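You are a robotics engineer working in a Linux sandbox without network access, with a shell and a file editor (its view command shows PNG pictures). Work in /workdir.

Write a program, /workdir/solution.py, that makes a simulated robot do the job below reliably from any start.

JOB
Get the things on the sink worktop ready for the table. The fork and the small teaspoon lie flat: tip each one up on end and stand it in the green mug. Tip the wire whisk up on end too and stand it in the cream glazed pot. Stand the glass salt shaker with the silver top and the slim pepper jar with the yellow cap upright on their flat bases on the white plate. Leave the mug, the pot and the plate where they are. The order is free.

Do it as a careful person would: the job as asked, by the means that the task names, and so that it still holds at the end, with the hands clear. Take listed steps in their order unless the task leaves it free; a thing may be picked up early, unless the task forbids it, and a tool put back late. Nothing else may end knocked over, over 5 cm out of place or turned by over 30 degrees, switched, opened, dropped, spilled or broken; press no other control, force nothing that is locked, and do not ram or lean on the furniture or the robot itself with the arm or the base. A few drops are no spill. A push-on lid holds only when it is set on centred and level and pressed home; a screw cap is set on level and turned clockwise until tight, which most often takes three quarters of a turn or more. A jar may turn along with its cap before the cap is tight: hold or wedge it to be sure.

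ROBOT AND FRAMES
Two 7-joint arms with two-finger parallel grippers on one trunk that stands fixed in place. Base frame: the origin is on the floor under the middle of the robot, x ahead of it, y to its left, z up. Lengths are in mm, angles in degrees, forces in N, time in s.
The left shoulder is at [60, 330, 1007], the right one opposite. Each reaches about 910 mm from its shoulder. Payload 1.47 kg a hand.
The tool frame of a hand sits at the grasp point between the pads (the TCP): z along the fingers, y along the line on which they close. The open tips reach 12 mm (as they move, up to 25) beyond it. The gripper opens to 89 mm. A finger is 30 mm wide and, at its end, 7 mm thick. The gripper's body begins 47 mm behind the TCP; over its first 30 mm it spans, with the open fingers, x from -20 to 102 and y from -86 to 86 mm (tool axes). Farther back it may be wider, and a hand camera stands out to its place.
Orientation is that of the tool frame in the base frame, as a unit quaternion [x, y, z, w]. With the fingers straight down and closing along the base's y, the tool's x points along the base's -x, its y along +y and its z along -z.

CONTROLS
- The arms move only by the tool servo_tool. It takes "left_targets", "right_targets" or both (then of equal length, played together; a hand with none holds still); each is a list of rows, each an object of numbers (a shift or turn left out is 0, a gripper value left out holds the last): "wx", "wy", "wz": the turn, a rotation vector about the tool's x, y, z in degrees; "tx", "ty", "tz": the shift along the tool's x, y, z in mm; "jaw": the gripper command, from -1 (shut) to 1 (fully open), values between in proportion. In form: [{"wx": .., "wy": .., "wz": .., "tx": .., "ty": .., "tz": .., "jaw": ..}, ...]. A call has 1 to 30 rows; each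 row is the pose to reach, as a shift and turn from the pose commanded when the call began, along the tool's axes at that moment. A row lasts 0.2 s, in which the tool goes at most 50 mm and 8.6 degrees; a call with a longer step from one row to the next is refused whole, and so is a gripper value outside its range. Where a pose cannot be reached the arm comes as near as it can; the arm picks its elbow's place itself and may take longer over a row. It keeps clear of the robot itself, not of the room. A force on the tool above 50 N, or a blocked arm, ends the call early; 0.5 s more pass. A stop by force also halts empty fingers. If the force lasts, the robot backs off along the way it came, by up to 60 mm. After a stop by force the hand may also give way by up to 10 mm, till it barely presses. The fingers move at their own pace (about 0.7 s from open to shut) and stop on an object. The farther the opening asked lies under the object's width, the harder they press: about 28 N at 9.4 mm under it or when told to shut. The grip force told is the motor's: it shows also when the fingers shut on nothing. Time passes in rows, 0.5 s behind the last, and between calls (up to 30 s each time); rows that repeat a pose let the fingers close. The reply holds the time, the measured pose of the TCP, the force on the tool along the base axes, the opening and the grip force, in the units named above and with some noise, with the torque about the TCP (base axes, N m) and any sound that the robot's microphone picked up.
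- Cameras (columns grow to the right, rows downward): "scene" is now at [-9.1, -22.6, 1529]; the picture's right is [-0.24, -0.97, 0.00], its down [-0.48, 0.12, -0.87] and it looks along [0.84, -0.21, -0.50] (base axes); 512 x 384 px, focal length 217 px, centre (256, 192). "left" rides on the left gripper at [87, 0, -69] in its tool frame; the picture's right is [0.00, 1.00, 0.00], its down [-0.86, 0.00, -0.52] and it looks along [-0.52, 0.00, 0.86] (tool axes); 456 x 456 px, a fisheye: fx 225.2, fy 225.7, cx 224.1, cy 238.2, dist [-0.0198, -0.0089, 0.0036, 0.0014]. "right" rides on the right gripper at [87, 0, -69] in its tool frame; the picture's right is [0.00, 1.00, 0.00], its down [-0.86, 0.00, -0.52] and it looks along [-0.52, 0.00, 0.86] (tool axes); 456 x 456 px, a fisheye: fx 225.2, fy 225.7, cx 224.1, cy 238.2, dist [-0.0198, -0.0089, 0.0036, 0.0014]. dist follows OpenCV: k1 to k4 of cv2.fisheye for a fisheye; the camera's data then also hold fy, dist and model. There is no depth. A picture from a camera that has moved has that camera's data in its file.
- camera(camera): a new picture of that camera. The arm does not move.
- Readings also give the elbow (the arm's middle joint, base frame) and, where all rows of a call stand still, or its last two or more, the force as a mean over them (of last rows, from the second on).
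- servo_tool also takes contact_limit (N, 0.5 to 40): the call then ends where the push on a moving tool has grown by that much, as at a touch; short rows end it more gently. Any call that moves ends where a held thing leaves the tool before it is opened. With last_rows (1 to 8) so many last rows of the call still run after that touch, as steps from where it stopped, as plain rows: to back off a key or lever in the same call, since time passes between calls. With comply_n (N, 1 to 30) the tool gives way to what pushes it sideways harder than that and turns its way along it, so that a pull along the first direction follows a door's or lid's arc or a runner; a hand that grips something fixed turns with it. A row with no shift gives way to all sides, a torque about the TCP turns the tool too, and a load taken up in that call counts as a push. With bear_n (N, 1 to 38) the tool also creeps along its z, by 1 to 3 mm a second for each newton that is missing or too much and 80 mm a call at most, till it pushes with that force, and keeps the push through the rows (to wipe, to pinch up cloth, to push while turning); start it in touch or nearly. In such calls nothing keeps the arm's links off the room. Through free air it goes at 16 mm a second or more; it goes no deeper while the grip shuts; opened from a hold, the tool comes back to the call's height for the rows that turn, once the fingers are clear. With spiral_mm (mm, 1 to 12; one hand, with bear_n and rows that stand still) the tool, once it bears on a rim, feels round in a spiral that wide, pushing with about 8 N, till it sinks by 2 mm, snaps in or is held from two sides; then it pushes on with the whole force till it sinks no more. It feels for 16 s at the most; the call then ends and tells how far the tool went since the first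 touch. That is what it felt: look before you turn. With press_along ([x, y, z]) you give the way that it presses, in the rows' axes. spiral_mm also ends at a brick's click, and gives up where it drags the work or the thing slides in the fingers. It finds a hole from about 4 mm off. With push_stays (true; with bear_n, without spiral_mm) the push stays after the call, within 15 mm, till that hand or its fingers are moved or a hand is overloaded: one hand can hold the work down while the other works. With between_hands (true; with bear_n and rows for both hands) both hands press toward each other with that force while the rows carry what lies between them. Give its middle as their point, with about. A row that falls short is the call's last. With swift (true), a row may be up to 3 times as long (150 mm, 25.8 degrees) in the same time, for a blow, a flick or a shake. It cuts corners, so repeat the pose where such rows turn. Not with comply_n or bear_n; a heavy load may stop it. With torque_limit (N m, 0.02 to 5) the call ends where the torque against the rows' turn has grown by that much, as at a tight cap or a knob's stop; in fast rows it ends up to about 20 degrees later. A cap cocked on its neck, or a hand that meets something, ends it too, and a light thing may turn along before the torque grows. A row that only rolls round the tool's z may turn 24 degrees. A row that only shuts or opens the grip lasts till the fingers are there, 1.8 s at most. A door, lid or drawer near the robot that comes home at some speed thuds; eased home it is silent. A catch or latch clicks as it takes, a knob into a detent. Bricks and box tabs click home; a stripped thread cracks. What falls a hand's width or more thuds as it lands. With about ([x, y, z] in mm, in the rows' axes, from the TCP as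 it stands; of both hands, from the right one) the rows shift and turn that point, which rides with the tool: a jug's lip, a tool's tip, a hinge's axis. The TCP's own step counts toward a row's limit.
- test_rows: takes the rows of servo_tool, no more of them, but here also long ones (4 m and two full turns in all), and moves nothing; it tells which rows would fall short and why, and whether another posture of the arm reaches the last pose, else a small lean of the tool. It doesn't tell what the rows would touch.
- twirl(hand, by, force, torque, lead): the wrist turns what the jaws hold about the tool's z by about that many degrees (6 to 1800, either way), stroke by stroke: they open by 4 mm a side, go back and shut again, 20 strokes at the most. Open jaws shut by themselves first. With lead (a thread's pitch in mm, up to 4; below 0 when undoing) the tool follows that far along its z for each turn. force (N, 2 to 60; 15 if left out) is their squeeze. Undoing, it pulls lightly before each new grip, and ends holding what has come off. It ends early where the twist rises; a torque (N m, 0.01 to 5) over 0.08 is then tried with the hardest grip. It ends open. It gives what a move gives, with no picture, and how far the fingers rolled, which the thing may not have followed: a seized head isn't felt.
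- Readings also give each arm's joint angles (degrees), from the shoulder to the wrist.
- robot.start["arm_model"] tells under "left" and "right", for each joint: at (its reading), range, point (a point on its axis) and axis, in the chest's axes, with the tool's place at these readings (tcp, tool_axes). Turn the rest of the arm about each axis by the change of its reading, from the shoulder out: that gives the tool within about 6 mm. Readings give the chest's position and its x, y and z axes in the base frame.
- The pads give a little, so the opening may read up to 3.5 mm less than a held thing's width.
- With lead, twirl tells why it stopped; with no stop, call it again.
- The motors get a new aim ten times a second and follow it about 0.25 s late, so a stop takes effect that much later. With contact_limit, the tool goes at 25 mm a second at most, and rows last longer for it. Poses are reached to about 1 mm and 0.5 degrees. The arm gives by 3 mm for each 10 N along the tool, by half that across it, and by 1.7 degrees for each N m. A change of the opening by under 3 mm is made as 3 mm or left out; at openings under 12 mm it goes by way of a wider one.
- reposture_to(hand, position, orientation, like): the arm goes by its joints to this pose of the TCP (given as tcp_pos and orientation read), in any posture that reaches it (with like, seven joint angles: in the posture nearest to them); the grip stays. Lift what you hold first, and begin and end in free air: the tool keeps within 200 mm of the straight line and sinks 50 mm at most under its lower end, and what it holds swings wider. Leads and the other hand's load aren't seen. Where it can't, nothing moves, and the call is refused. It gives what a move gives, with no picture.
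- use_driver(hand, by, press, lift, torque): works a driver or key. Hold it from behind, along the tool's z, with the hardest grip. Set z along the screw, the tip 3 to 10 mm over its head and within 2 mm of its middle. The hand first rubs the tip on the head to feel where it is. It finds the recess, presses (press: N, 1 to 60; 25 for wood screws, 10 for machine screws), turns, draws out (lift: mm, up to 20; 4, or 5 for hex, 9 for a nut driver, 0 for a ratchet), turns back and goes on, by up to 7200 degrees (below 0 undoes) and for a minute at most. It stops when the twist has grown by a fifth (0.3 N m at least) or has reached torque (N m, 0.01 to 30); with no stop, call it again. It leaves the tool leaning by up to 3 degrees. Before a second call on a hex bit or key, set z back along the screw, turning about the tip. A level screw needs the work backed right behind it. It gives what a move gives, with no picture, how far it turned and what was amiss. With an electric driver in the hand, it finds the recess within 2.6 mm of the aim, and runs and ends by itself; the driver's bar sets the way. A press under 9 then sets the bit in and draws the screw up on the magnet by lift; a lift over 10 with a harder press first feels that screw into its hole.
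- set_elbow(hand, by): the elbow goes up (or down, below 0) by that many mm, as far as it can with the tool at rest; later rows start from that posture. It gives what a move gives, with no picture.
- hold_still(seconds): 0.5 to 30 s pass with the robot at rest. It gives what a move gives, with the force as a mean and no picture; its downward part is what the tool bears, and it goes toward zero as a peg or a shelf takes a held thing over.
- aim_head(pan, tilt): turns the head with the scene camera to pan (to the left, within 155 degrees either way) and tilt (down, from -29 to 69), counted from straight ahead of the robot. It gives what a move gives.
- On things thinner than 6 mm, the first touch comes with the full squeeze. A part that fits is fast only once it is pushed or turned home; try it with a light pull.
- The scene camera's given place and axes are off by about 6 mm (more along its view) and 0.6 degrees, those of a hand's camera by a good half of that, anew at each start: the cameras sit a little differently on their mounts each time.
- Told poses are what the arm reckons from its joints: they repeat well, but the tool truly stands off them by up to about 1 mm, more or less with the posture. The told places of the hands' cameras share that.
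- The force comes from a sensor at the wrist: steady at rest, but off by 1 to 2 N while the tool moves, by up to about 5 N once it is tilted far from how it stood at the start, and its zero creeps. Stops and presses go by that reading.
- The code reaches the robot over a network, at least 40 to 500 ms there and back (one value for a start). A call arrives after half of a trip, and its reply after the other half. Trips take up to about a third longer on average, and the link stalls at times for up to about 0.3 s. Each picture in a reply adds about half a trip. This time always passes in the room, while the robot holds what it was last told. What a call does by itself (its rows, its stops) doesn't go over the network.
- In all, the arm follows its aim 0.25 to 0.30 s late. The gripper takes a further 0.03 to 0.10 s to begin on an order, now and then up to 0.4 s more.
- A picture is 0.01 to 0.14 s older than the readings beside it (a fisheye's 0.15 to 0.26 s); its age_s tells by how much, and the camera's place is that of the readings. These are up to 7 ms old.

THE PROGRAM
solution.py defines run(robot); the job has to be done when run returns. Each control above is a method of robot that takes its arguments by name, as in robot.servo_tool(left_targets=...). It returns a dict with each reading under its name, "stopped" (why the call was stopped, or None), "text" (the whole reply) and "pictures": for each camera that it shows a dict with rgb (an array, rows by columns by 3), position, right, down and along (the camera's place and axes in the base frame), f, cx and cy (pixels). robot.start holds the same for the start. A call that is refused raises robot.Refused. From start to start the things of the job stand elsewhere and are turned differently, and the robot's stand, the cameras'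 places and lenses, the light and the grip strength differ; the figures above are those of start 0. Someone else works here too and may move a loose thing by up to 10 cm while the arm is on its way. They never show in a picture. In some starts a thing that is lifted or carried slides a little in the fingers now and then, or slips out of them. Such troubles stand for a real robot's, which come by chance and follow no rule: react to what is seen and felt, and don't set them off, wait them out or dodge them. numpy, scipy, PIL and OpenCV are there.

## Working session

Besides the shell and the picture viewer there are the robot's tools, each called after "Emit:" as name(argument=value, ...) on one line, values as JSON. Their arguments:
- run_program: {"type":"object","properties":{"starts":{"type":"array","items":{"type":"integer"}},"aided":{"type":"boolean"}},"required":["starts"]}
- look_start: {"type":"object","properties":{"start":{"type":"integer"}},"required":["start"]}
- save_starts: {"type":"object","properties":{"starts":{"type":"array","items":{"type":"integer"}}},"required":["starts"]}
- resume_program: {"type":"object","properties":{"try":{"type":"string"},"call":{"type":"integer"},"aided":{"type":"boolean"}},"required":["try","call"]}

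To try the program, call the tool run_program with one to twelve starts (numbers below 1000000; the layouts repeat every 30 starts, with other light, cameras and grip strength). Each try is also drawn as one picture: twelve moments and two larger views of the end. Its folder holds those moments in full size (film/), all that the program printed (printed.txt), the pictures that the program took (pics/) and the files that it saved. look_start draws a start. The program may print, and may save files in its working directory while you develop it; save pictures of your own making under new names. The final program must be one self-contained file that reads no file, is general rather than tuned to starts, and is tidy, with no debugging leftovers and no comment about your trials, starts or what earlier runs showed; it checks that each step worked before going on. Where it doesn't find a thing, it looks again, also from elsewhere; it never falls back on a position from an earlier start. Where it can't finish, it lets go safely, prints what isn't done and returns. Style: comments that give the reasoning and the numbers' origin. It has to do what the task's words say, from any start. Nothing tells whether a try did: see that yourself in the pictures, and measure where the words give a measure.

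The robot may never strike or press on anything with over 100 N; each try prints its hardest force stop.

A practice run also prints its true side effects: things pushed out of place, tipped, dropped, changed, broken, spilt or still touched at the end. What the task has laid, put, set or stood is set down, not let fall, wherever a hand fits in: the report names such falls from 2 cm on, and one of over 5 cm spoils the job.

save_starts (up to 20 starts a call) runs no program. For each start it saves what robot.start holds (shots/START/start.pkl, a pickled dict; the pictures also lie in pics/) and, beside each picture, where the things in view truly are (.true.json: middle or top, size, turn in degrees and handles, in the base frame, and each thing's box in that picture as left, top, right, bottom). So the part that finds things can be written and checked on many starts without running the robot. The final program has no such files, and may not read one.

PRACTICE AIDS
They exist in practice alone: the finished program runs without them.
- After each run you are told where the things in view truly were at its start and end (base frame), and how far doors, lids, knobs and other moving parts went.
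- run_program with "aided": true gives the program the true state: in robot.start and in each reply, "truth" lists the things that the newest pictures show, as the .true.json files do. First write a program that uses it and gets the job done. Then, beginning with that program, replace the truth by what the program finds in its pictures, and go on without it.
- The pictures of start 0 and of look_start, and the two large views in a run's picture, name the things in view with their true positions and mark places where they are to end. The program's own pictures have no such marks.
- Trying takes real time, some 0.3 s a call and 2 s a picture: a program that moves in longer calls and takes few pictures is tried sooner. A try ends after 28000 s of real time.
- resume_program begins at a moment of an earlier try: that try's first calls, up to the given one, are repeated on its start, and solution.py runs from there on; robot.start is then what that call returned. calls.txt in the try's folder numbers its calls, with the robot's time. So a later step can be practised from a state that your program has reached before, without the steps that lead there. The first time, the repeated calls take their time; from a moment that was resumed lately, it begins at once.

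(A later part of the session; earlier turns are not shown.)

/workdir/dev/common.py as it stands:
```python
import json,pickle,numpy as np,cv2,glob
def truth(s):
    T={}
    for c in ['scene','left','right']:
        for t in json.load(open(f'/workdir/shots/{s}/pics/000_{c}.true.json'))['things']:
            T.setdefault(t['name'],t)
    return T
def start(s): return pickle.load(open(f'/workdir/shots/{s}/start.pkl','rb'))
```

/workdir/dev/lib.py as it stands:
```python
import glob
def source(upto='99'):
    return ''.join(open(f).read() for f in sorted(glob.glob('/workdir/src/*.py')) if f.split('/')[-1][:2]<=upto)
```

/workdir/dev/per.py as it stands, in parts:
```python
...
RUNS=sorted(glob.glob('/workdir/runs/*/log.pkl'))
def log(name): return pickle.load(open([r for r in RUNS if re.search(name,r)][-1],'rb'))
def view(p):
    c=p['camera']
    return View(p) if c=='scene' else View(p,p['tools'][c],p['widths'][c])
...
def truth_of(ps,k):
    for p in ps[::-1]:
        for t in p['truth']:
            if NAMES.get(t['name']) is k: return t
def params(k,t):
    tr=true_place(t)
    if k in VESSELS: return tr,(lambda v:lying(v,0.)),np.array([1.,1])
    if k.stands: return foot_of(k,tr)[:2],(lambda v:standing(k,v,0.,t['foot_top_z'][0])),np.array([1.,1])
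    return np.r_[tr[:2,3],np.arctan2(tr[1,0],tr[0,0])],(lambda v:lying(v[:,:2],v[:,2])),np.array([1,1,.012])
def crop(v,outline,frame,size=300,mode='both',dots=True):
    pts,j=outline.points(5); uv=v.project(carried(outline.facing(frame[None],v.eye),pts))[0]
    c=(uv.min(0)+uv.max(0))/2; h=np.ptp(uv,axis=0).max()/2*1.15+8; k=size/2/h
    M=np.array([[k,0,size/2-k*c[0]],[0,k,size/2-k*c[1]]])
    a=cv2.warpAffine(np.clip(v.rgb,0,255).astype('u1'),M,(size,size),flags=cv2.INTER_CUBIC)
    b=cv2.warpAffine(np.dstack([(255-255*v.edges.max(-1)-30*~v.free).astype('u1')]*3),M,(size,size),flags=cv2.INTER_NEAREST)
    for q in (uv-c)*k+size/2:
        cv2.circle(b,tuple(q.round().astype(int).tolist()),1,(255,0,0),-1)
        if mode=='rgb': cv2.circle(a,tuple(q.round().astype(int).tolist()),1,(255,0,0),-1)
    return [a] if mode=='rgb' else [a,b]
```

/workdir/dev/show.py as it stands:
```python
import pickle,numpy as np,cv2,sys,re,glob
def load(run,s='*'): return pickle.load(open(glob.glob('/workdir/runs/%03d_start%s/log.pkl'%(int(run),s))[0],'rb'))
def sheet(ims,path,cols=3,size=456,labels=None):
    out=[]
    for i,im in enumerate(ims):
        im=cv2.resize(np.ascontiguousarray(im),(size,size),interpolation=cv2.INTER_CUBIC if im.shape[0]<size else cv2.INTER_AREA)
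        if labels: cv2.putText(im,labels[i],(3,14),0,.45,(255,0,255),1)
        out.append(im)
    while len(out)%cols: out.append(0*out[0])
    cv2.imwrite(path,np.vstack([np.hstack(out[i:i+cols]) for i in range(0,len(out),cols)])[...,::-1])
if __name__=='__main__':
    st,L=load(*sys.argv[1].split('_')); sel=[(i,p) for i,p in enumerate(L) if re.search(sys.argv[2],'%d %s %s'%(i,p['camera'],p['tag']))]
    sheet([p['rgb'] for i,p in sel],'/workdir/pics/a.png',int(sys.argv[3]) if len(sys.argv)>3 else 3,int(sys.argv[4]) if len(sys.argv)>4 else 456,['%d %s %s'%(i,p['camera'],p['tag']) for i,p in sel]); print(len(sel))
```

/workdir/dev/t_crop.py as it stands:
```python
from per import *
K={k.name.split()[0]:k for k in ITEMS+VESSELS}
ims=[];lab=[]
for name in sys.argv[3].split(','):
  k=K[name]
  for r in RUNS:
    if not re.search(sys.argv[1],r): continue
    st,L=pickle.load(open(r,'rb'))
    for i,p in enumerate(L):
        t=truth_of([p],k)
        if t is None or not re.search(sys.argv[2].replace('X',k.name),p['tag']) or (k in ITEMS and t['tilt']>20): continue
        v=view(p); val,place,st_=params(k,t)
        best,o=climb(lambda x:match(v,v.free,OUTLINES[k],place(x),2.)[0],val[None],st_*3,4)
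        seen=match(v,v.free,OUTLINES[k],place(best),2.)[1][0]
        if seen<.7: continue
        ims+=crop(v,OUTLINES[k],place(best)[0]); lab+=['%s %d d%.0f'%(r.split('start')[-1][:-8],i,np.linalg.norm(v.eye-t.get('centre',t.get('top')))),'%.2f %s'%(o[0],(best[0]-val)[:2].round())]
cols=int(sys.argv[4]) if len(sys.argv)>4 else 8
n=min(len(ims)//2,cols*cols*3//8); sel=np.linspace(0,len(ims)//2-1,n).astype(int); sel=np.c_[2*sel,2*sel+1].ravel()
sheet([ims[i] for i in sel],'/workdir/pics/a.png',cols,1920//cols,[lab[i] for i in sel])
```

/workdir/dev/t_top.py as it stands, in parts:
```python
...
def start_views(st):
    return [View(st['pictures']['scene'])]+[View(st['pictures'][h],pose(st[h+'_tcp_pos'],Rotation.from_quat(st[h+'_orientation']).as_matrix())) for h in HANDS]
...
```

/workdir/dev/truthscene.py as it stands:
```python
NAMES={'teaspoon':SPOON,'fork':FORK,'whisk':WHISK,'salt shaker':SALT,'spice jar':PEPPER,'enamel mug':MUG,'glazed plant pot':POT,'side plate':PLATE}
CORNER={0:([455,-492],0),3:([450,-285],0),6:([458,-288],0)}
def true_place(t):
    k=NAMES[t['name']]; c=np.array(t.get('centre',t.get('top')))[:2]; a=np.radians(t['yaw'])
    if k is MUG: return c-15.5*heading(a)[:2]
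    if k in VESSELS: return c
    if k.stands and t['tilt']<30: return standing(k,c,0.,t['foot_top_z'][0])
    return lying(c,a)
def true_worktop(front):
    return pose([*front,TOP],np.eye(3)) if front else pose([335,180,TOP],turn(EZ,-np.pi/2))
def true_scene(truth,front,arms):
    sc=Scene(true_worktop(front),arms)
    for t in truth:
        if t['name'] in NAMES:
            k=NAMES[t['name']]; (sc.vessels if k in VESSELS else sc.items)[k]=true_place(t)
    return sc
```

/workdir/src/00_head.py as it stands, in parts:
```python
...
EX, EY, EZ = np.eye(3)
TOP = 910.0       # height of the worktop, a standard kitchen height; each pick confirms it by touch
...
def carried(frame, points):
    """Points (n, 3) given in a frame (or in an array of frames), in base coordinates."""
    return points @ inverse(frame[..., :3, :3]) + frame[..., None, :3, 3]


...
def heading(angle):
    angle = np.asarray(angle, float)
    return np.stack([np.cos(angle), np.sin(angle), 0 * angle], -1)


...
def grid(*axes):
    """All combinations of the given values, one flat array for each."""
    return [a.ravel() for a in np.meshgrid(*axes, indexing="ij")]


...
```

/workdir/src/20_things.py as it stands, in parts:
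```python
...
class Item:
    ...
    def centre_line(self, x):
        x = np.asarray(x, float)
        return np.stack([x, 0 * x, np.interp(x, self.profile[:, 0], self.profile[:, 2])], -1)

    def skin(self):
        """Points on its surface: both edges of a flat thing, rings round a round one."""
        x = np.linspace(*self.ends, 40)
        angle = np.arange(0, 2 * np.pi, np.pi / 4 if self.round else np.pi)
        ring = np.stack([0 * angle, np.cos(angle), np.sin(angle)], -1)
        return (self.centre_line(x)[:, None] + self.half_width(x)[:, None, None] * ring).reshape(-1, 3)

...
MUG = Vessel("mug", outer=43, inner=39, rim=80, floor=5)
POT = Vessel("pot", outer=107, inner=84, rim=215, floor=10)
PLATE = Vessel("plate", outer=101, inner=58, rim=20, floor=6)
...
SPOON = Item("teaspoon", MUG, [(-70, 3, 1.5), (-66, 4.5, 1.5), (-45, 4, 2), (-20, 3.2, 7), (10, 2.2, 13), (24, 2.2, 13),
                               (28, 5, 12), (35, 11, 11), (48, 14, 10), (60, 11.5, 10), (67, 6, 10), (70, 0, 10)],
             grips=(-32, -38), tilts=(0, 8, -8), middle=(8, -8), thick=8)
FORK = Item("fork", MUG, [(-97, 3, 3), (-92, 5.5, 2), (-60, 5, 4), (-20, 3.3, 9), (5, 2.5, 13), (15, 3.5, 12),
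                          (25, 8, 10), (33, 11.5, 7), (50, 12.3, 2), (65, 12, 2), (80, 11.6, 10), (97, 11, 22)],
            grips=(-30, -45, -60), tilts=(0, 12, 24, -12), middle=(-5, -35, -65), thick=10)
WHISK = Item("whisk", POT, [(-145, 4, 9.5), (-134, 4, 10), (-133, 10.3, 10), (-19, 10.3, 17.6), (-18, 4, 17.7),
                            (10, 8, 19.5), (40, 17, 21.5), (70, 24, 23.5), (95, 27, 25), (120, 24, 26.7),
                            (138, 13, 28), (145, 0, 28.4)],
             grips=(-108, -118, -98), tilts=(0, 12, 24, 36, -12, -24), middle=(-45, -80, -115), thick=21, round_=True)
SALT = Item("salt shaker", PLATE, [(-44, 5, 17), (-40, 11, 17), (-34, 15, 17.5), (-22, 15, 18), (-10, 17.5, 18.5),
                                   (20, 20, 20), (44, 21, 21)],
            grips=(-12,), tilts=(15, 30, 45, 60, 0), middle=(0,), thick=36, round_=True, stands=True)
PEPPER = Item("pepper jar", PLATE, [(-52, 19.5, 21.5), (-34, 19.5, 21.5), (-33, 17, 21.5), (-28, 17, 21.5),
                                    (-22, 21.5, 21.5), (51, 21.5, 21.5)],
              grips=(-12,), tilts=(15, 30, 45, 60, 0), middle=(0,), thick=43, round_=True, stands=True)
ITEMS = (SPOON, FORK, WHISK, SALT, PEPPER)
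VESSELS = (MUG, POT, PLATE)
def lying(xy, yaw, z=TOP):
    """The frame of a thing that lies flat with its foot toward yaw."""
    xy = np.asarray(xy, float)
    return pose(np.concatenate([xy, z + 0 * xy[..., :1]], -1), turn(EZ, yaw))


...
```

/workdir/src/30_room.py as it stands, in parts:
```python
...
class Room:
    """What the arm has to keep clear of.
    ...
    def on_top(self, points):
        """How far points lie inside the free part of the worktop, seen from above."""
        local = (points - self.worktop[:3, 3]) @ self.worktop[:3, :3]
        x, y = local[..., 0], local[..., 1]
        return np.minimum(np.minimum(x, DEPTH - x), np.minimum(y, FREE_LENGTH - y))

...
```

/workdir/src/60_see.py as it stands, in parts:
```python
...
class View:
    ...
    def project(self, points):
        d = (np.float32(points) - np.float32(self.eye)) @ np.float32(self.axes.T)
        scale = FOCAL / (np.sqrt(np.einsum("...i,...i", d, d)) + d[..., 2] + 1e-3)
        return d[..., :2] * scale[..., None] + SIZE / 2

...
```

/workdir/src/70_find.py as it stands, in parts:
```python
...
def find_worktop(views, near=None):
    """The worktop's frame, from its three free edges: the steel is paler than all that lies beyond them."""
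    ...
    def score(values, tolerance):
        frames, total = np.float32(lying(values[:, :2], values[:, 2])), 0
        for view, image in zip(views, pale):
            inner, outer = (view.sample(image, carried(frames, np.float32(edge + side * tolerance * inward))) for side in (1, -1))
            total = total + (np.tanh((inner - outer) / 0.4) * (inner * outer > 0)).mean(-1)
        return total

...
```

View /workdir/pics/a.png

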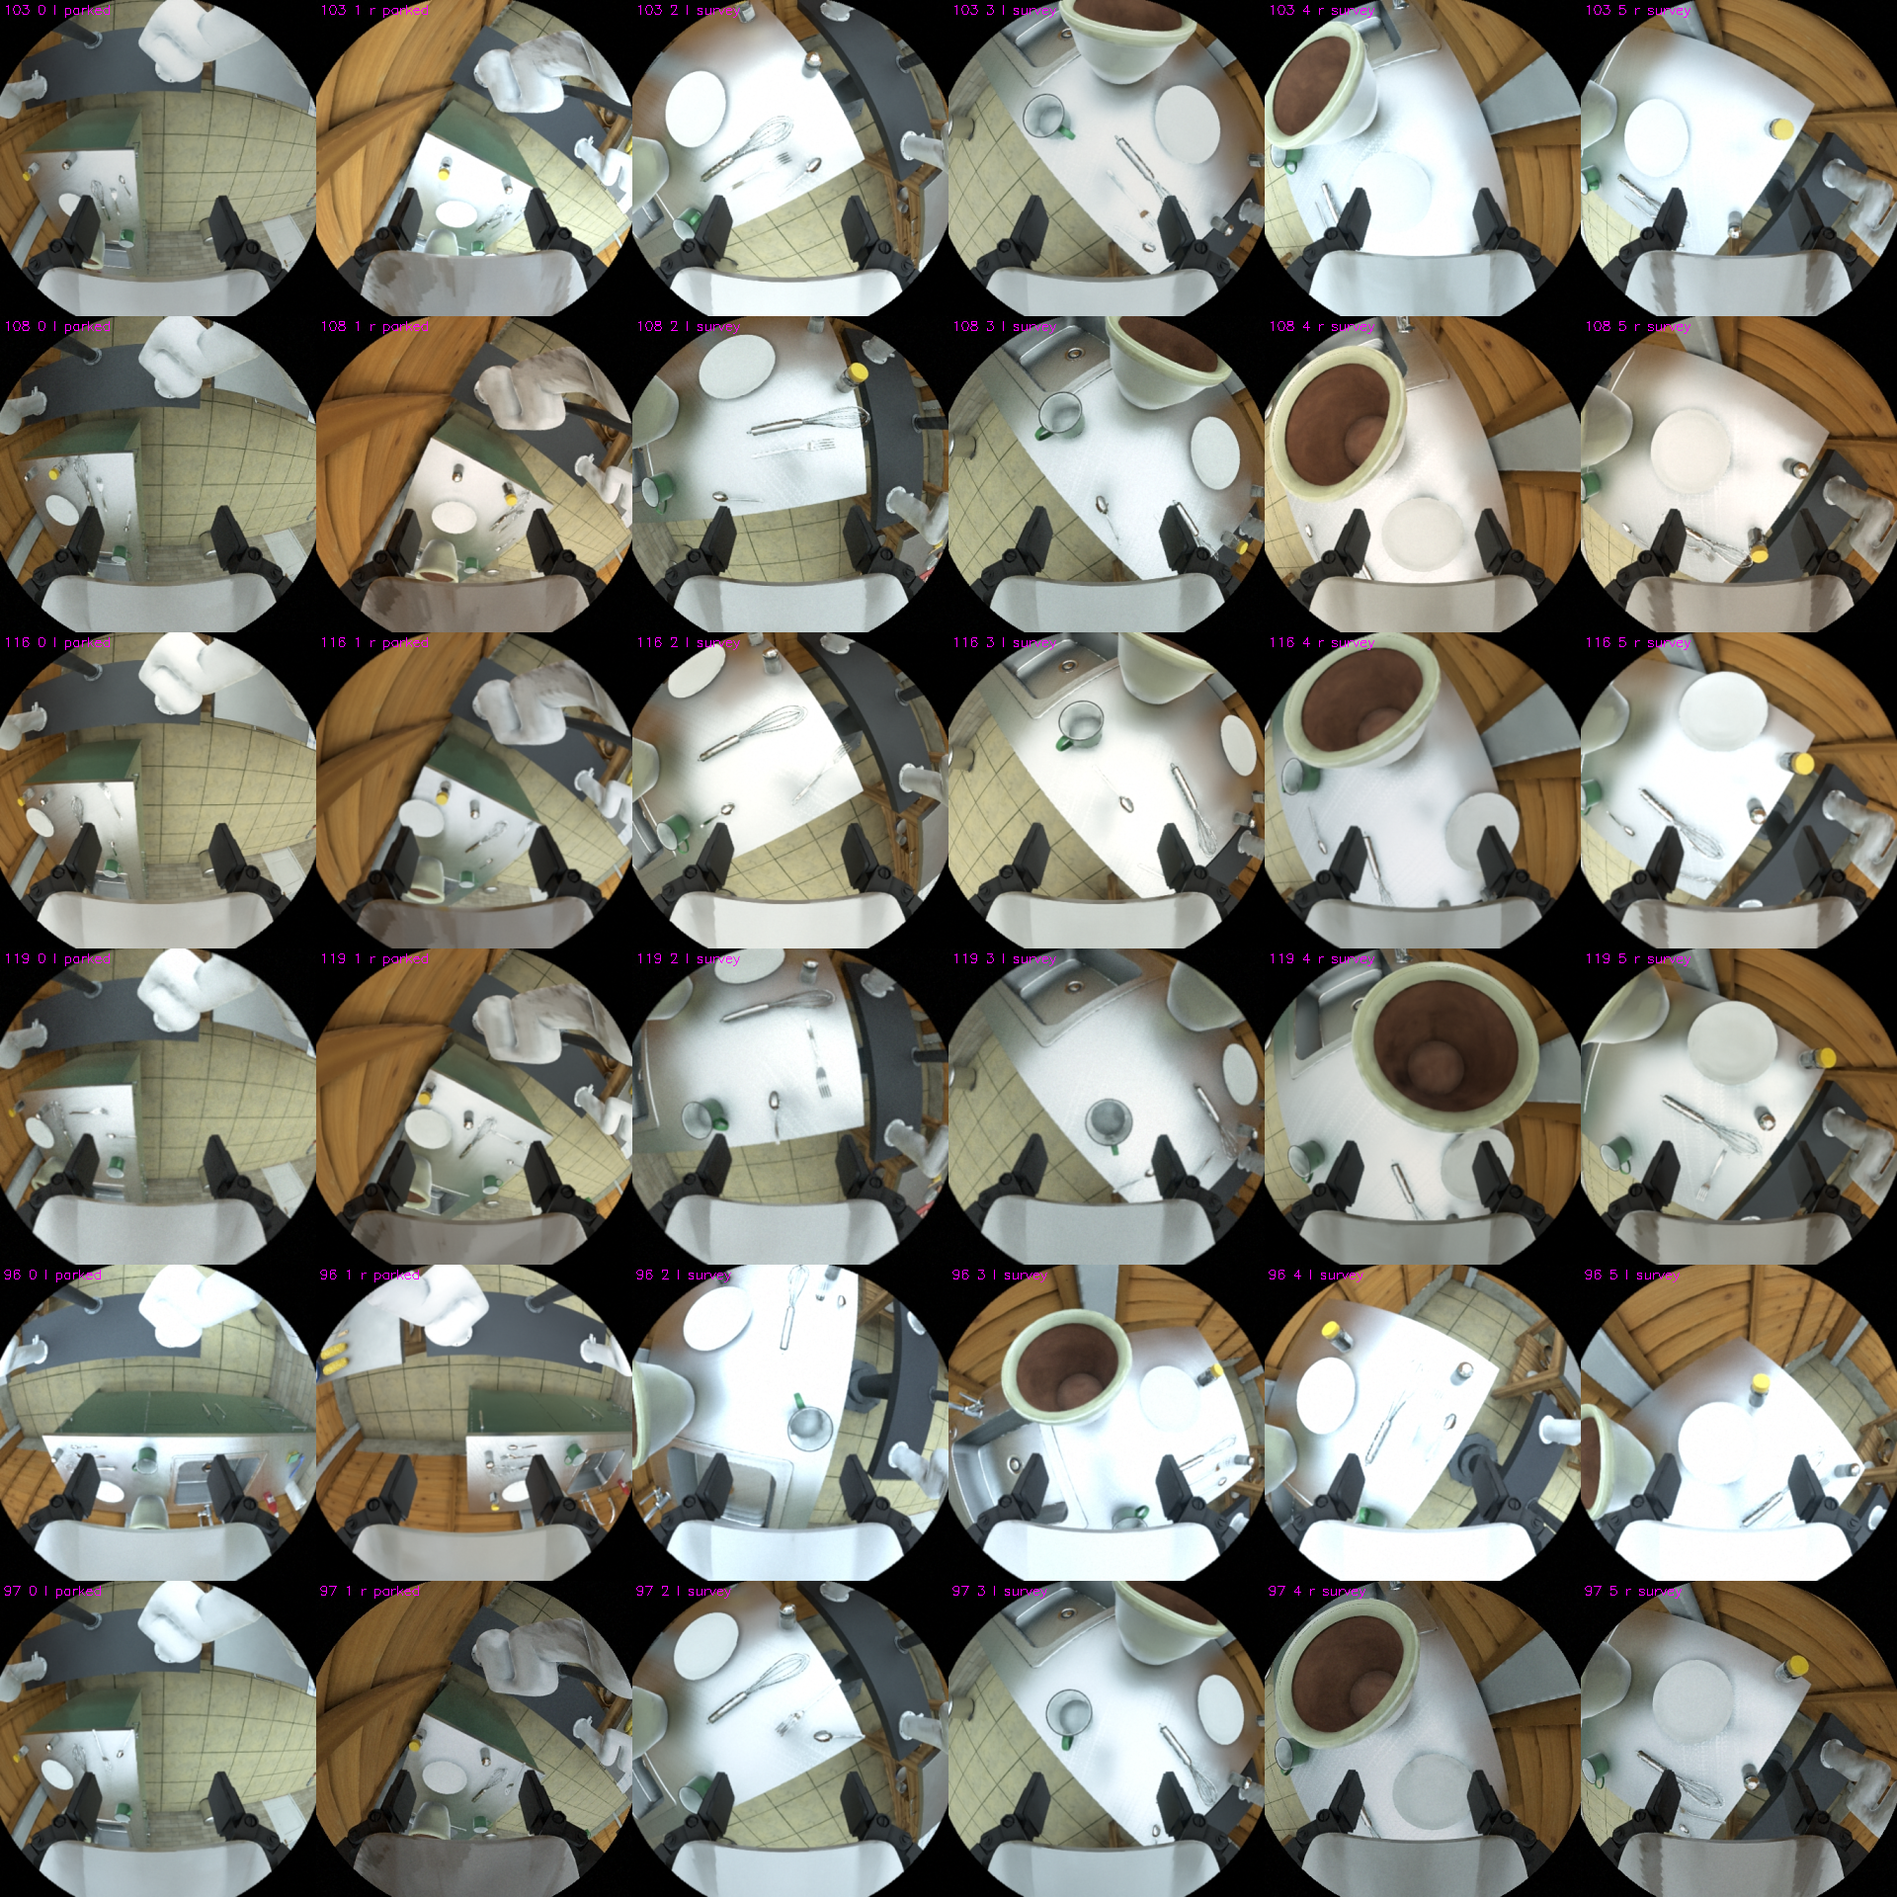

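```bash
cd /workdir; cat > src/65_match.py <<'E'


# --------------------------------------------------------------------------- matching outlines

class Outline:
    """The lines along which a picture should show a thing's edges, as strokes of rows; a row begins with x, y, z."""

    def __init__(self, strokes, middle, radius):
        self.strokes, self.middle, self.radius = [np.array(stroke, float) for stroke in strokes], middle, radius

    def rows(self, spacing):
        """Evenly spaced rows, and which of them are joined to the next."""
        rows, joined = [], []
        for stroke in self.strokes:
            at = np.r_[0, np.cumsum(np.linalg.norm(np.diff(stroke[:, :3], axis=0), axis=1))]
            t = np.linspace(0, at[-1], int(at[-1] / spacing + 2.5))
            rows.append(np.stack([np.interp(t, at, column) for column in stroke.T], -1))
            joined.append(t < t[-1])
        return np.float32(np.vstack(rows)), np.flatnonzero(np.concatenate(joined))


class Flat(Outline):
    """Cutlery shows both its edges and the end of its handle; a fork also the gaps between its tines."""

    def __init__(self, item, tines=None):
        x, width = item.profile[:, 0], item.profile[:, 1:2]
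        edges = [item.centre_line(x) + share * width * EY for share in (1, -1, 0.35, -0.35)]
        strokes = edges[:2] + [[edges[0][0], edges[1][0]]] + [edge[x >= tines] for edge in edges[2:] if tines]
        super().__init__(strokes, item.centre_line(0), np.ptp(item.ends) / 2)

    def trace(self, rows, frames, eye):
        return carried(frames, rows), np.ones((len(frames), len(rows)), bool)


class Round(Outline):
    """A solid of revolution, by (height, radius) along an axis from its foot.

    It shows the flanks of its walls, the near halves of rings, and the whole of a ring round a face
    that looks at the camera: those in `tops` look up the axis, those in `bases` down.
    """

    def __init__(self, walls, rings=(), tops=(), bases=(), item=None):
        self.foot, self.up = (np.zeros(3), EZ) if item is None else (item.foot, item.up)
        strokes, angle = [], np.linspace(-np.pi, np.pi, 41)
        for face, circles in ((0, rings), (1, tops), (-1, bases)):
            for height, radius in circles:     # x, y, z, radius, slope, flank, face
                strokes.append(np.c_[heading(angle) * radius + height * EZ, np.tile([radius, 0, 0, face], (41, 1))])
        for wall in walls:
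            for (z0, r0), (z1, r1) in zip(wall[:-1], wall[1:]):
                slope = (r1 - r0) / (z1 - z0)
                strokes += [[(0, 0, z0, r0, slope, flank, 0), (0, 0, z1, r1, slope, flank, 0)] for flank in (1, -1)]
        height, radius = np.vstack(strokes).max(0)[2:4]
        super().__init__(strokes, self.foot + self.up * height / 2, np.hypot(height / 2, radius))

    def trace(self, rows, frames, eye):
        x, y, z, radius, slope, flank, face = rows.T
        foot, up = carried(frames, np.float32(self.foot[None])), (frames[:, :3, :3] @ np.float32(self.up))[:, None]
        height = ((eye - foot) * up).sum(-1)
        out = eye - foot - height[..., None] * up
        far = np.linalg.norm(out, axis=-1) + 1e-3
        out = out / far[..., None]
        # The cosine of the angle round the axis at which the wall turns away from the camera.
        limit = (radius + slope * (height - z)) / far
        cos = np.clip(limit, -1, 1)
        x, y = np.where(flank, radius * cos, x), np.where(flank, radius * flank * np.sqrt(1 - cos * cos), y)
        shown = np.where(flank, np.abs(limit) < 1, (x > limit * radius) | (face * (height - z) > 0))
        return foot + np.stack([x, y, z + 0 * x], -1) @ np.concatenate([out, np.cross(up, out), up], 1), shown


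# Each line is where edges gather when many pictures of the thing are laid over each other.
OUTLINES = {
    MUG: Round([[(0, 38.5), (65, 39.5), (78, 42)]], rings=[(2, 38)], tops=[(80, 43), (80, 39)]),
    POT: Round([[(0, 75), (95, 98), (180, 100)], [(190, 107), (212, 107)]], rings=[(3, 74)], tops=[(211, 107), (195, 87)]),
    PLATE: Round([], tops=[(19.5, 100)]),
    SPOON: Flat(SPOON),
    FORK: Flat(FORK, tines=50),
    WHISK: Round([[(7, 13), (25, 24), (50, 27), (75, 24), (105, 17), (135, 8), (163, 4)], [(164, 10.3), (278, 10.3)]],
                 rings=[(164, 10.3)], tops=[(278, 10.3)], item=WHISK),
    SALT: Round([[(0, 18), (30, 18), (50, 16), (78, 16)]], rings=[(50, 16), (66, 15.5)], tops=[(77, 15.5)],
                bases=[(0, 18)], item=SALT),
    PEPPER: Round([[(3, 21.3), (72, 21.3)], [(85, 19), (103, 19)]], rings=[(71, 20.5), (85, 19.3)], tops=[(103, 18.3)],
                  bases=[(3, 20)], item=PEPPER),
}


def match(view, free, outline, frames, tolerance):
    """For each frame: the evidence summed along the outline, its length in sight, and its whole length (pixels)."""
    rows, joined = outline.rows(2.5 * tolerance + 2)
    frames, eye = np.float32(frames), np.float32(view.eye)
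    middles = carried(frames, np.float32(outline.middle[None]))[:, 0]
    distance = np.linalg.norm(middles - eye, axis=1)
    off_centre = np.linalg.norm(view.project(middles) - SIZE / 2, axis=1)
    live = np.flatnonzero(off_centre < SIZE / 2 + 0.3 * FOCAL * outline.radius / distance)
    sums = np.zeros((3, len(frames)))
    if len(live) == 0:
        return sums
    evidence = view.evidence(tolerance * FOCAL / 2 / np.percentile(distance[live], 30)).ravel()
    for part in np.array_split(live, len(live) * len(rows) // 60000 + 1):
        points, shown = outline.trace(rows, frames[part], eye)
        pixels = view.project(points)
        a, step = pixels[:, joined], pixels[:, joined + 1] - pixels[:, joined]
        column, row = np.moveaxis(np.clip(a + step / 2 + 0.5, 0, SIZE - 1).astype(np.int32), -1, 0)
        direction = (np.arctan2(step[..., 1], step[..., 0]) * (BINS / np.pi) + (2 * BINS + 0.5)).astype(np.int32) % BINS
        length = np.sqrt(step[..., 0] ** 2 + step[..., 1] ** 2) * (shown[:, joined] & shown[:, joined + 1])
        index = row * SIZE + column
        seen = length * free.ravel()[index]
        sums[:, part] = (seen * evidence[index * BINS + direction]).sum(1), seen.sum(1), length.sum(1)
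    return sums


def climb(score, values, steps, rounds):
    """Moves each row of parameters uphill, by ever smaller steps."""
    moves = np.stack(grid(*[(0, -1, 1)] * len(steps)), -1) * steps
    for _ in range(rounds):
        trials = values[:, None] + moves
        scores = score(trials.reshape(-1, len(steps))).reshape(len(values), -1)
        values, moves = trials[np.arange(len(values)), scores.argmax(1)], moves / 1.6
    return values, scores.max(1)


def search(score, values, steps, coarse, fine):
    """The best parameters and their score, from a grid with these steps; score takes parameters and a tolerance."""
    steps = np.array(steps, float)
    values = values[np.argsort(-score(values, coarse))[:200]]
    values, scores = climb(lambda v: score(v, (coarse + fine) / 2), values, steps / 2, 2)
    values, scores = climb(lambda v: score(v, fine), values[np.argsort(-scores)[:30]], steps / 3, 3)
    return values[np.argmax(scores)], scores.max()
E
cd dev; python3 - <<'E'
import re
s=open('per.py').read()
s=s.replace("pts,j=outline.points(5); uv=v.project(carried(outline.facing(frame[None],v.eye),pts))[0]","pts,j=outline.rows(5); w,sh=outline.trace(pts,np.float32(frame[None]),np.float32(v.eye)); uv=v.project(w[0][sh[0]])")
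s+='''
def mean(v,k,fr,tol=2.,free=None):
    e,s,w=match(v,v.free if free is None else free,OUTLINES[k],fr,tol); return e/np.maximum(w,1),s/np.maximum(w,1),w
'''
open('per.py','w').write(s)
s=open('t_crop.py').read()
s=s.replace("match(v,v.free,OUTLINES[k],place(x),2.)","mean(v,k,place(x))").replace("match(v,v.free,OUTLINES[k],place(best),2.)","mean(v,k,place(best))")
open('t_crop.py','w').write(s)
E
python3 t_crop.py '018_start(96|108|116)' 'survey|check|close X' pot,mug,plate 10
```

```text
(no output)
```

View /workdir/pics/a.png

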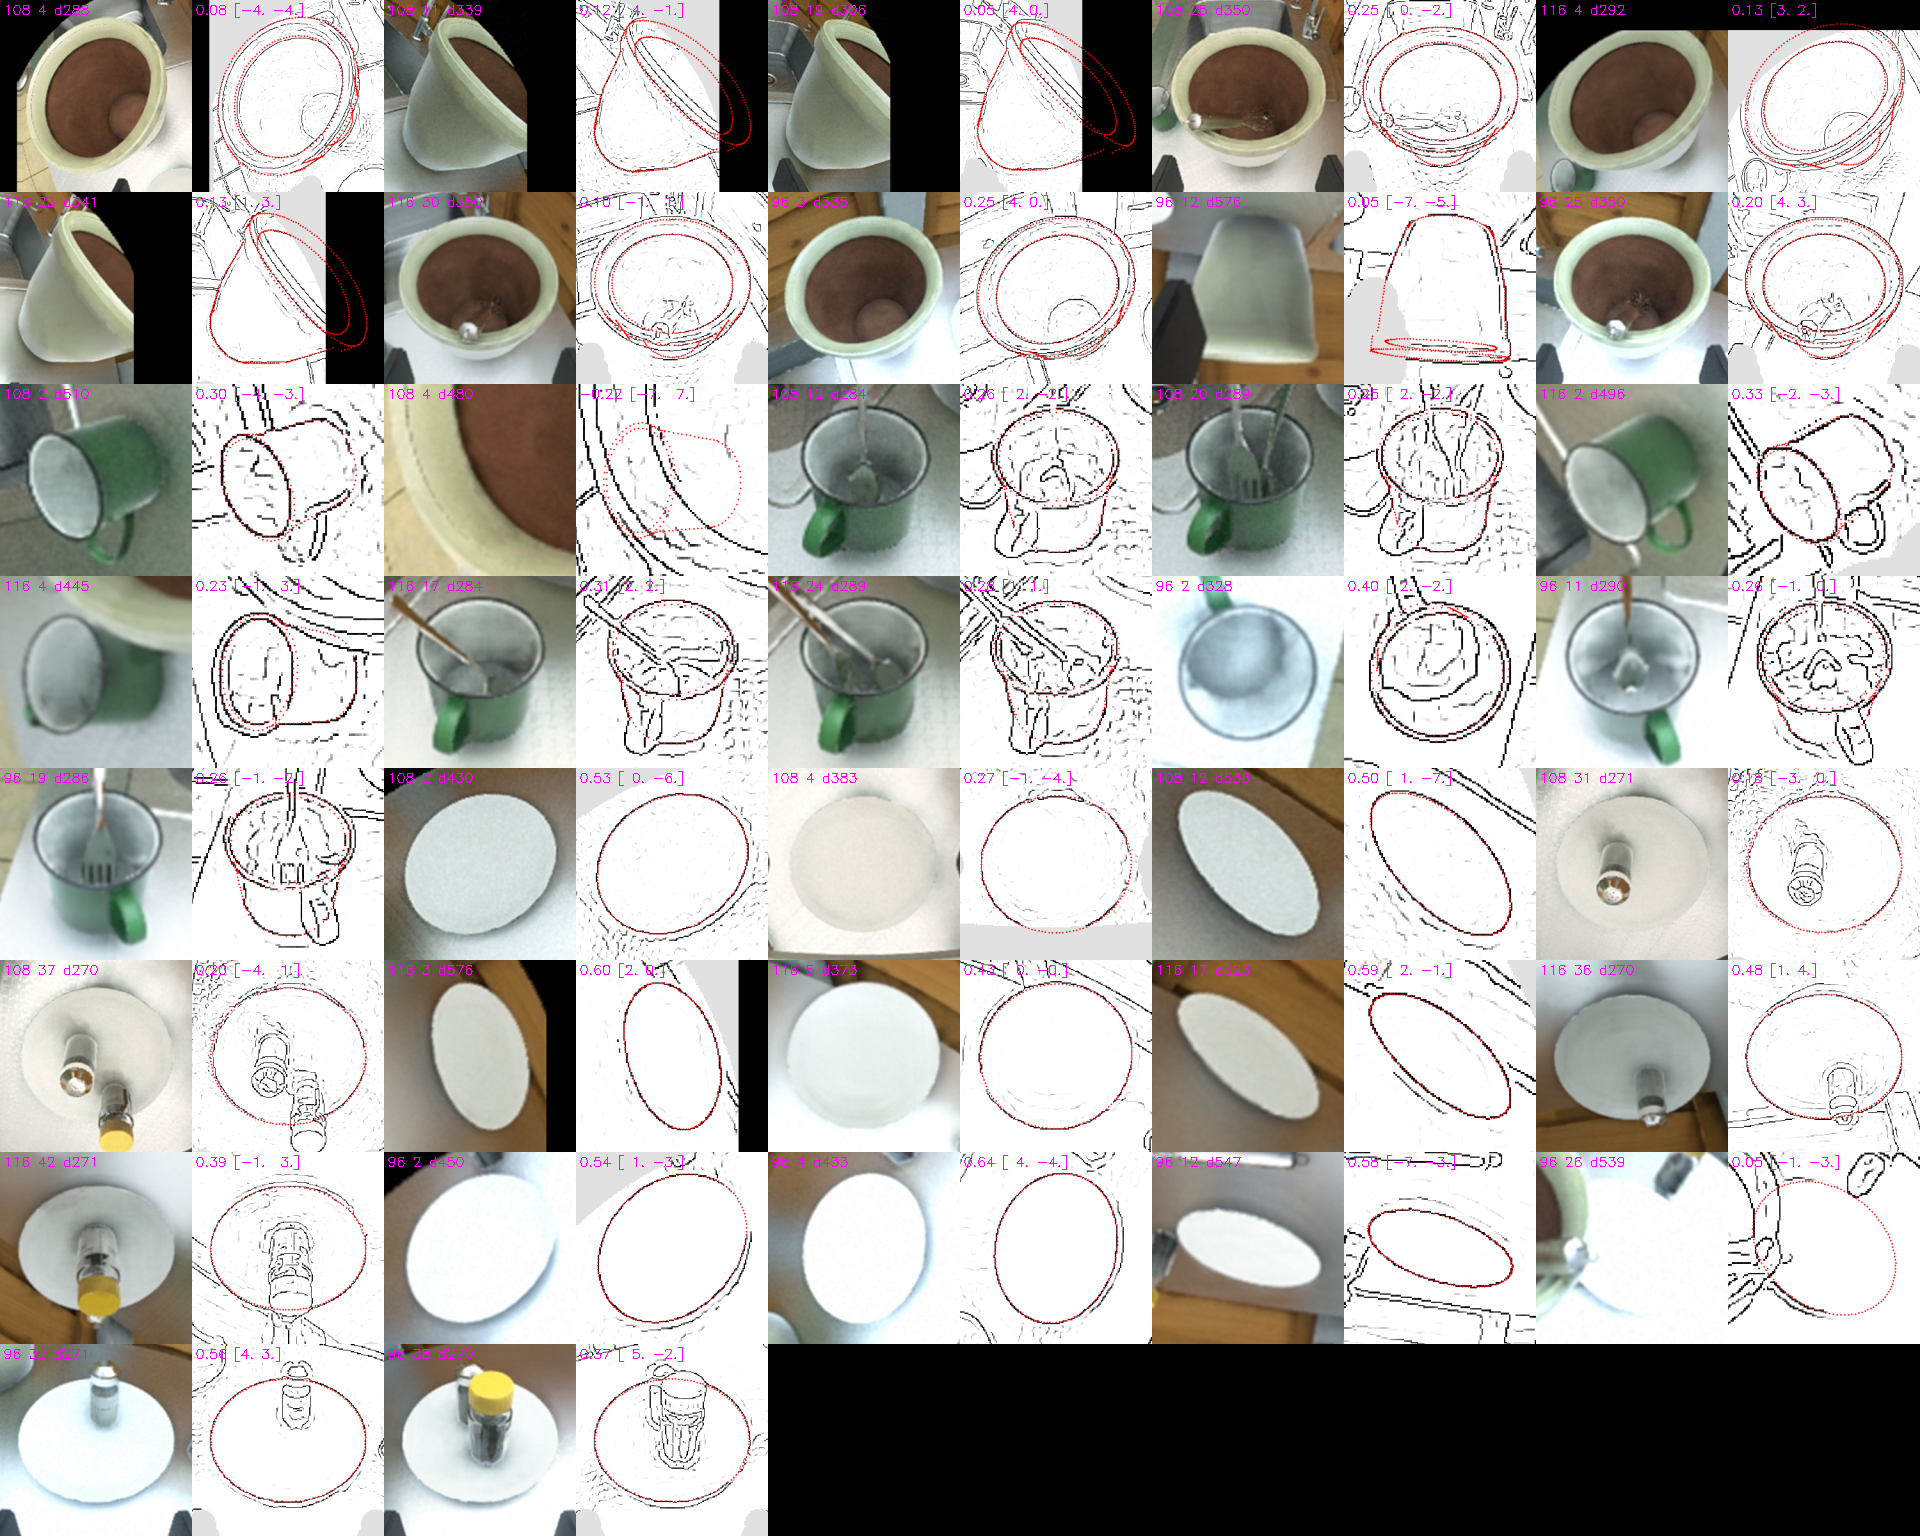

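```bash
cd /workdir; python3 - <<'E'
s=open('src/65_match.py').read()
s=s.replace('''    It shows the flanks of its walls, the near halves of rings, and the whole of a ring round a face
    that looks at the camera: those in `tops` look up the axis, those in `bases` down.
    """

    def __init__(self, walls, rings=(), tops=(), bases=(), item=None):
        self.foot, self.up = (np.zeros(3), EZ) if item is None else (item.foot, item.up)
        strokes, angle = [], np.linspace(-np.pi, np.pi, 41)
        for face, circles in ((0, rings), (1, tops), (-1, bases)):
            for height, radius in circles:     # x, y, z, radius, slope, flank, face
''','''    It shows the flanks of its walls, the near half of `rings`, the far side of rings `inside` it, and
    the whole of a ring round a face that looks at the camera: `tops` look up the axis, `bases` down.
    """

    def __init__(self, walls, rings=(), tops=(), bases=(), inside=(), item=None):
        self.foot, self.up = (np.zeros(3), EZ) if item is None else (item.foot, item.up)
        strokes = []
        for face, span, circles in ((0, 180, rings), (1, 180, tops), (-1, 180, bases), (1, 80, inside)):
            angle = np.radians(180 + np.linspace(-span, span, 41))
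            for height, radius in circles:     # a row is x, y, z, radius, slope, flank, face
''')
s=s.replace('''    POT: Round([[(0, 75), (95, 98), (180, 100)], [(190, 107), (212, 107)]], rings=[(3, 74)], tops=[(211, 107), (195, 87)]),
''','''    POT: Round([[(0, 75), (95, 98), (180, 100)], [(190, 107), (212, 107)]], rings=[(3, 74), (215, 93)],
               tops=[(211, 107)], inside=[(186, 88)]),
''')
open('src/65_match.py','w').write(s)
E
cat >> src/70_find.py <<'E'


def open_area(view, scene, thing, hidden):
    """The part of a view that can show a thing: not where the `hidden` things are, and for flat ones only the worktop."""
    covered = np.zeros((SIZE, SIZE), np.uint8)
    for other, frame in hidden.items():
        outline = OUTLINES[other]
        middle = carried(frame, outline.middle[None])[0]
        if (middle - view.eye) @ view.axes[2] < 0.2 * np.linalg.norm(middle - view.eye):
            continue
        margin = int(5 * FOCAL / np.linalg.norm(middle - view.eye)) + 3     # a line 10 mm and 3 pixels wide
        if other in VESSELS:
            points = outline.trace(outline.rows(10)[0], np.float32(frame[None]), np.float32(view.eye))[0][0]
            pieces = [points]
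        else:
            rings = carried(frame, other.skin()).reshape(40, -1, 3)
            pieces = [rings[k:k + 4].reshape(-1, 3) for k in range(0, 39, 3)]
        for piece in pieces:
            hull = cv2.convexHull(np.int32(view.project(piece).round()))
            cv2.polylines(covered, [hull], True, 1, margin)
            if other is not PLATE:     # things may stand on the plate or in front of it
                cv2.fillConvexPoly(covered, hull, 1)
    free = view.free & (covered == 0)
    if thing in ITEMS and not thing.stands:
        rays = RAYS @ view.axes
        ground = view.eye + rays * ((TOP - view.eye[2]) / np.minimum(rays[..., 2:], -1e-3))
        free &= Room(scene.worktop).on_top(ground) > 8
    return free
E
cd dev; cat > t_sep.py <<'E'
from per import *
from t_top import start_views
out=[]
part=int(sys.argv[1])
class S: pass
for r in RUNS[part::2]:
    if '009' in r: continue
    st,L=pickle.load(open(r,'rb')); sc=S(); sc.worktop=find_worktop(start_views(st))[0]
    for i,p in enumerate(L):
        if p['camera']=='scene' or not re.match('survey|close|hover|before',p['tag']): continue
        T={NAMES[t['name']]:t for t in p['truth'] if t['name'] in NAMES}
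        fr={k:(lying(true_place(t),0.) if k in VESSELS else true_place(t)) for k,t in T.items() if k in VESSELS or (t['tilt']<30 or t['tilt']>150) and t['foot_top_z'][0]<925}
        v=view(p)
        for k in ITEMS:
            if k not in fr or T[k]['foot_top_z'][0]>913: continue
            c=np.array(T[k]['centre']); d=np.linalg.norm(v.eye-c)
            if d>480 or (k.name not in p['tag'] and p['tag']!='survey' and (i%3)): continue
            val,place,s_=params(k,T[k])
            free=open_area(v,sc,k,{o:f for o,f in fr.items() if o is not k})
            b,o=climb(lambda x:mean(v,k,place(x),2.,free)[0],val[None],s_*3,4); o,seen,w=[a[0] for a in mean(v,k,place(b),2.,free)]
            if seen<.5: continue
            ax=np.arange(-120,121,8.)
            g=np.stack(grid(ax+val[0],ax+val[1],*([np.radians(np.arange(0,360,8))] if len(val)==3 else [])),-1); g=g[np.linalg.norm(g[:,:2]-val[:2],axis=1)<122]
            g=g[Room(sc.worktop).on_top(np.c_[g[:,:2],0*g[:,0]])>10]
            steps=(8,8,.14)[:len(val)]; t0=time.time()
            b2,o2=search(lambda x,tol:mean(v,k,place(x),tol,free)[0],g,steps,5,2); t1=time.time()-t0
            free2=open_area(v,sc,k,fr)
            b3,o3=search(lambda x,tol:mean(v,k,place(x),tol,free2)[0],g,steps,5,2)
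            e=b2-val; 
            if len(e)==3: e[2]=np.degrees((e[2]+np.pi)%(2*np.pi)-np.pi)
            out.append(dict(run=r.split('/')[-2],i=i,tag=p['tag'],k=k.name,d=d,slant=np.degrees(np.arccos((v.eye[2]-c[2])/d)),true=o,seen=seen,w=w,best=o2,err=e,false=o3,fval=b3,t=t1,val=b2))
pickle.dump(out,open('sep%d.pkl'%part,'wb'))
E
cat t_top.py | head -20
```

```text
from per import *
from common import start
def start_views(st):
    return [View(st['pictures']['scene'])]+[View(st['pictures'][h],pose(st[h+'_tcp_pos'],Rotation.from_quat(st[h+'_orientation']).as_matrix())) for h in HANDS]
if __name__=='__main__':
  ims=[];lab=[]
  for s in range(30):
    st=start(s); vs=start_views(st); t=time.time(); W,q=find_worktop(vs)
    print(s,W[:2,3],'%.1f'%np.degrees(np.arctan2(W[1,0],W[0,0])),'%.2f %.1fs'%(q,time.time()-t))
    v=vs[1]; im=np.clip(v.rgb,0,255).astype('u1')
    P=np.vstack([np.c_[np.zeros(30),np.linspace(0,1100,30)],np.c_[np.full(30,610),np.linspace(0,1100,30)],np.c_[np.linspace(0,610,20),np.zeros(20)],np.c_[np.linspace(0,610,20),np.full(20,630)]])
    for u in v.project(carried(W,np.c_[P,0*P[:,0]])): cv2.circle(im,tuple(u.round().astype(int).tolist()),2,(255,0,0),-1)
    ims.append(im[60:420,80:440]); lab.append(str(s))
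  sheet(ims,'/workdir/pics/a.png',6,320,lab)
```

```bash
cd /workdir/dev; export OMP_NUM_THREADS=1; time (python3 t_sep.py 0 & python3 t_sep.py 1; wait); cat > r_sep.py <<'E'
import pickle,numpy as np
np.set_printoptions(precision=2,suppress=True,linewidth=150)
R=sum((pickle.load(open('sep%d.pkl'%i,'rb')) for i in (0,1)),[])
for k in ('teaspoon','fork','whisk','salt shaker','pepper jar'):
    A=[r for r in R if r['k']==k]
    bad=lambda r: np.linalg.norm(r['err'][:2])>12 or (len(r['err'])==3 and abs(r['err'][2])>8)
    print('##',k,len(A),'wrong',sum(map(bad,A)),'true pct',np.percentile([r['true'] for r in A],[5,25,50,75]),'false pct',np.percentile([r['false'] for r in A],[50,75,90,100]),'t %.2f'%np.mean([r['t'] for r in A]))
    for r in A:
        if bad(r) or r['true']<r['false']+.03: print('  ',r['run'],r['i'],r['tag'][:14],'d%.0f s%.0f seen %.2f w%.0f true %.2f best %.2f false %.2f'%(r['d'],r['slant'],r['seen'],r['w'],r['true'],r['best'],r['false']),r['err'].round())
E
python3 r_sep.py
```

```text
## teaspoon 75 wrong 7 true pct [0.1  0.21 0.27 0.31] false pct [0.04 0.07 0.12 0.21] t 0.21
   018_start119 3 survey d411 s32 seen 0.67 w172 true 0.03 best 0.14 false 0.08 [12.  2. -2.]
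   018_start119 9 before teaspoo d152 s55 seen 0.60 w347 true 0.10 best 0.12 false 0.01 [-1. 22. -1.]
   013_start4 4 close teaspoon d202 s0 seen 1.00 w332 true 0.17 best 0.18 false 0.16 [-1. -1. -0.]
   018_start103 3 survey d418 s34 seen 0.88 w160 true -0.01 best 0.09 false 0.01 [-108.  -16.   -6.]
   018_start103 12 close teaspoon d239 s51 seen 0.92 w252 true 0.17 best 0.22 false 0.11 [-6.  3. -8.]
   018_start103 21 close whisk d262 s35 seen 0.77 w282 true 0.22 best 0.21 false 0.10 [   7.   25. -179.]
   018_start96 2 survey d428 s34 seen 1.00 w169 true 0.03 best 0.07 false 0.07 [-45. 110.   6.]
   018_start96 4 survey d354 s11 seen 1.00 w191 true 0.12 best 0.21 false 0.21 [ -41.  109. -179.]
## fork 67 wrong 5 true pct [0.02 0.18 0.25 0.3 ] false pct [0.03 0.07 0.09 0.18] t 0.25
   018_start108 5 survey d472 s42 seen 0.59 w257 true 0.02 best 0.02 false 0.04 [-117.  -32. -177.]
   018_start119 2 survey d359 s13 seen 1.00 w319 true 0.14 best 0.14 false 0.11 [ 4.  4. -1.]
   018_start119 5 survey d448 s39 seen 0.96 w228 true 0.14 best 0.14 false 0.11 [ 4.  2. -1.]
   018_start97 2 survey d354 s9 seen 0.91 w313 true 0.03 best 0.04 false 0.03 [-1. -6.  2.]
   013_start0 0 survey d405 s31 seen 1.00 w259 true -0.09 best 0.00 false 0.00 [  80.  -64. -178.]
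   013_start0 3 survey d453 s29 seen 0.52 w257 true 0.04 best 0.05 false 0.02 [  -4.   66. -174.]
   018_start96 2 survey d416 s33 seen 0.97 w287 true -0.03 best 0.03 false 0.03 [-100.   49.    5.]
   018_start96 4 survey d344 s4 seen 1.00 w320 true -0.04 best 0.18 false 0.18 [-99.  57. 175.]
## whisk 82 wrong 5 true pct [0.06 0.15 0.21 0.26] false pct [0.01 0.04 0.06 0.11] t 0.42
   018_start119 2 survey d375 s27 seen 1.00 w385 true 0.10 best 0.12 false 0.06 [-13.   4.   1.]
   018_start119 3 survey d469 s46 seen 0.99 w297 true -0.01 best 0.01 false 0.05 [11. 11.  1.]
   018_start97 31 before whisk d216 s71 seen 0.66 w444 true 0.14 best 0.08 false 0.08 [ 18. -79. 146.]
   013_start4 18 hover fork d299 s62 seen 0.56 w456 true 0.06 best 0.08 false 0.05 [-0.  3.  7.]
   018_start103 5 survey d460 s44 seen 0.56 w296 true -0.00 best 0.09 false 0.04 [  5. -10.   0.]
   018_start103 9 before teaspoo d172 s67 seen 0.53 w841 true 0.07 best 0.05 false 0.04 [-114.   20.  -26.]
   018_start103 27 before whisk d215 s76 seen 0.95 w412 true 0.09 best 0.10 false 0.08 [ 2. -0.  1.]
   018_start116 21 before fork d215 s72 seen 0.63 w758 true 0.01 best 0.03 false 0.01 [-21. -80. -48.]
## salt shaker 56 wrong 3 true pct [0.01 0.17 0.25 0.31] false pct [0.02 0.03 0.07 0.15] t 0.09
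   017_start4 15 close fork d478 s70 seen 0.98 w188 true -0.02 best 0.03 false 0.00 [-8. -9.]
   018_start108 2 survey d467 s47 seen 0.83 w203 true -0.10 best 0.00 false 0.00 [   8. -104.]
   018_start108 21 close whisk d428 s66 seen 1.00 w207 true -0.06 best 0.02 false 0.02 [10. 21.]
   013_start4 12 close fork d376 s64 seen 0.55 w249 true 0.02 best 0.08 false 0.01 [ -2. -10.]
   018_start116 18 close fork d437 s68 seen 0.52 w204 true 0.05 best 0.05 false 0.03 [-2. -9.]
## pepper jar 41 wrong 0 true pct [0.15 0.24 0.32 0.39] false pct [0.01 0.02 0.03 0.07] t 0.12
   018_start96 27 close salt sha d346 s56 seen 0.50 w321 true 0.03 best 0.04 false 0.03 [-7. -4.]
real	1m40.011s
user	3m4.200s
sys	0m1.497s
```

```bash
cd /workdir/dev; cat > v_sep.py <<'E'
from per import *
R=sum((pickle.load(open('sep%d.pkl'%i,'rb')) for i in (0,1)),[])
K={k.name:k for k in ITEMS}
if sys.argv[1]=='false': R=sorted(R,key=lambda r:-r['false'])[:30]
else: R=sorted([r for r in R if r['seen']>.7 and r['k'] in r['tag']],key=lambda r:r['true'])[:30]
ims=[];lab=[]
for r in R:
    st,L=log(r['run']); p=L[r['i']]; k=K[r['k']]; val,place,_=params(k,truth_of([p],k))
    ims+=crop(view(p),OUTLINES[k],place(r['fval' if sys.argv[1]=='false' else 'val'][None])[0]); lab+=['%s %d %s'%(r['run'][9:],r['i'],r['tag'][:6]),'%s %.2f/%.2f'%(r['k'][:5],r['true'],r['false'])]
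sheet(ims,'/workdir/pics/%s.png'%sys.argv[2],10,192,lab)
E
python3 v_sep.py false a & python3 v_sep.py true b; wait
```

```text
(no output)
```

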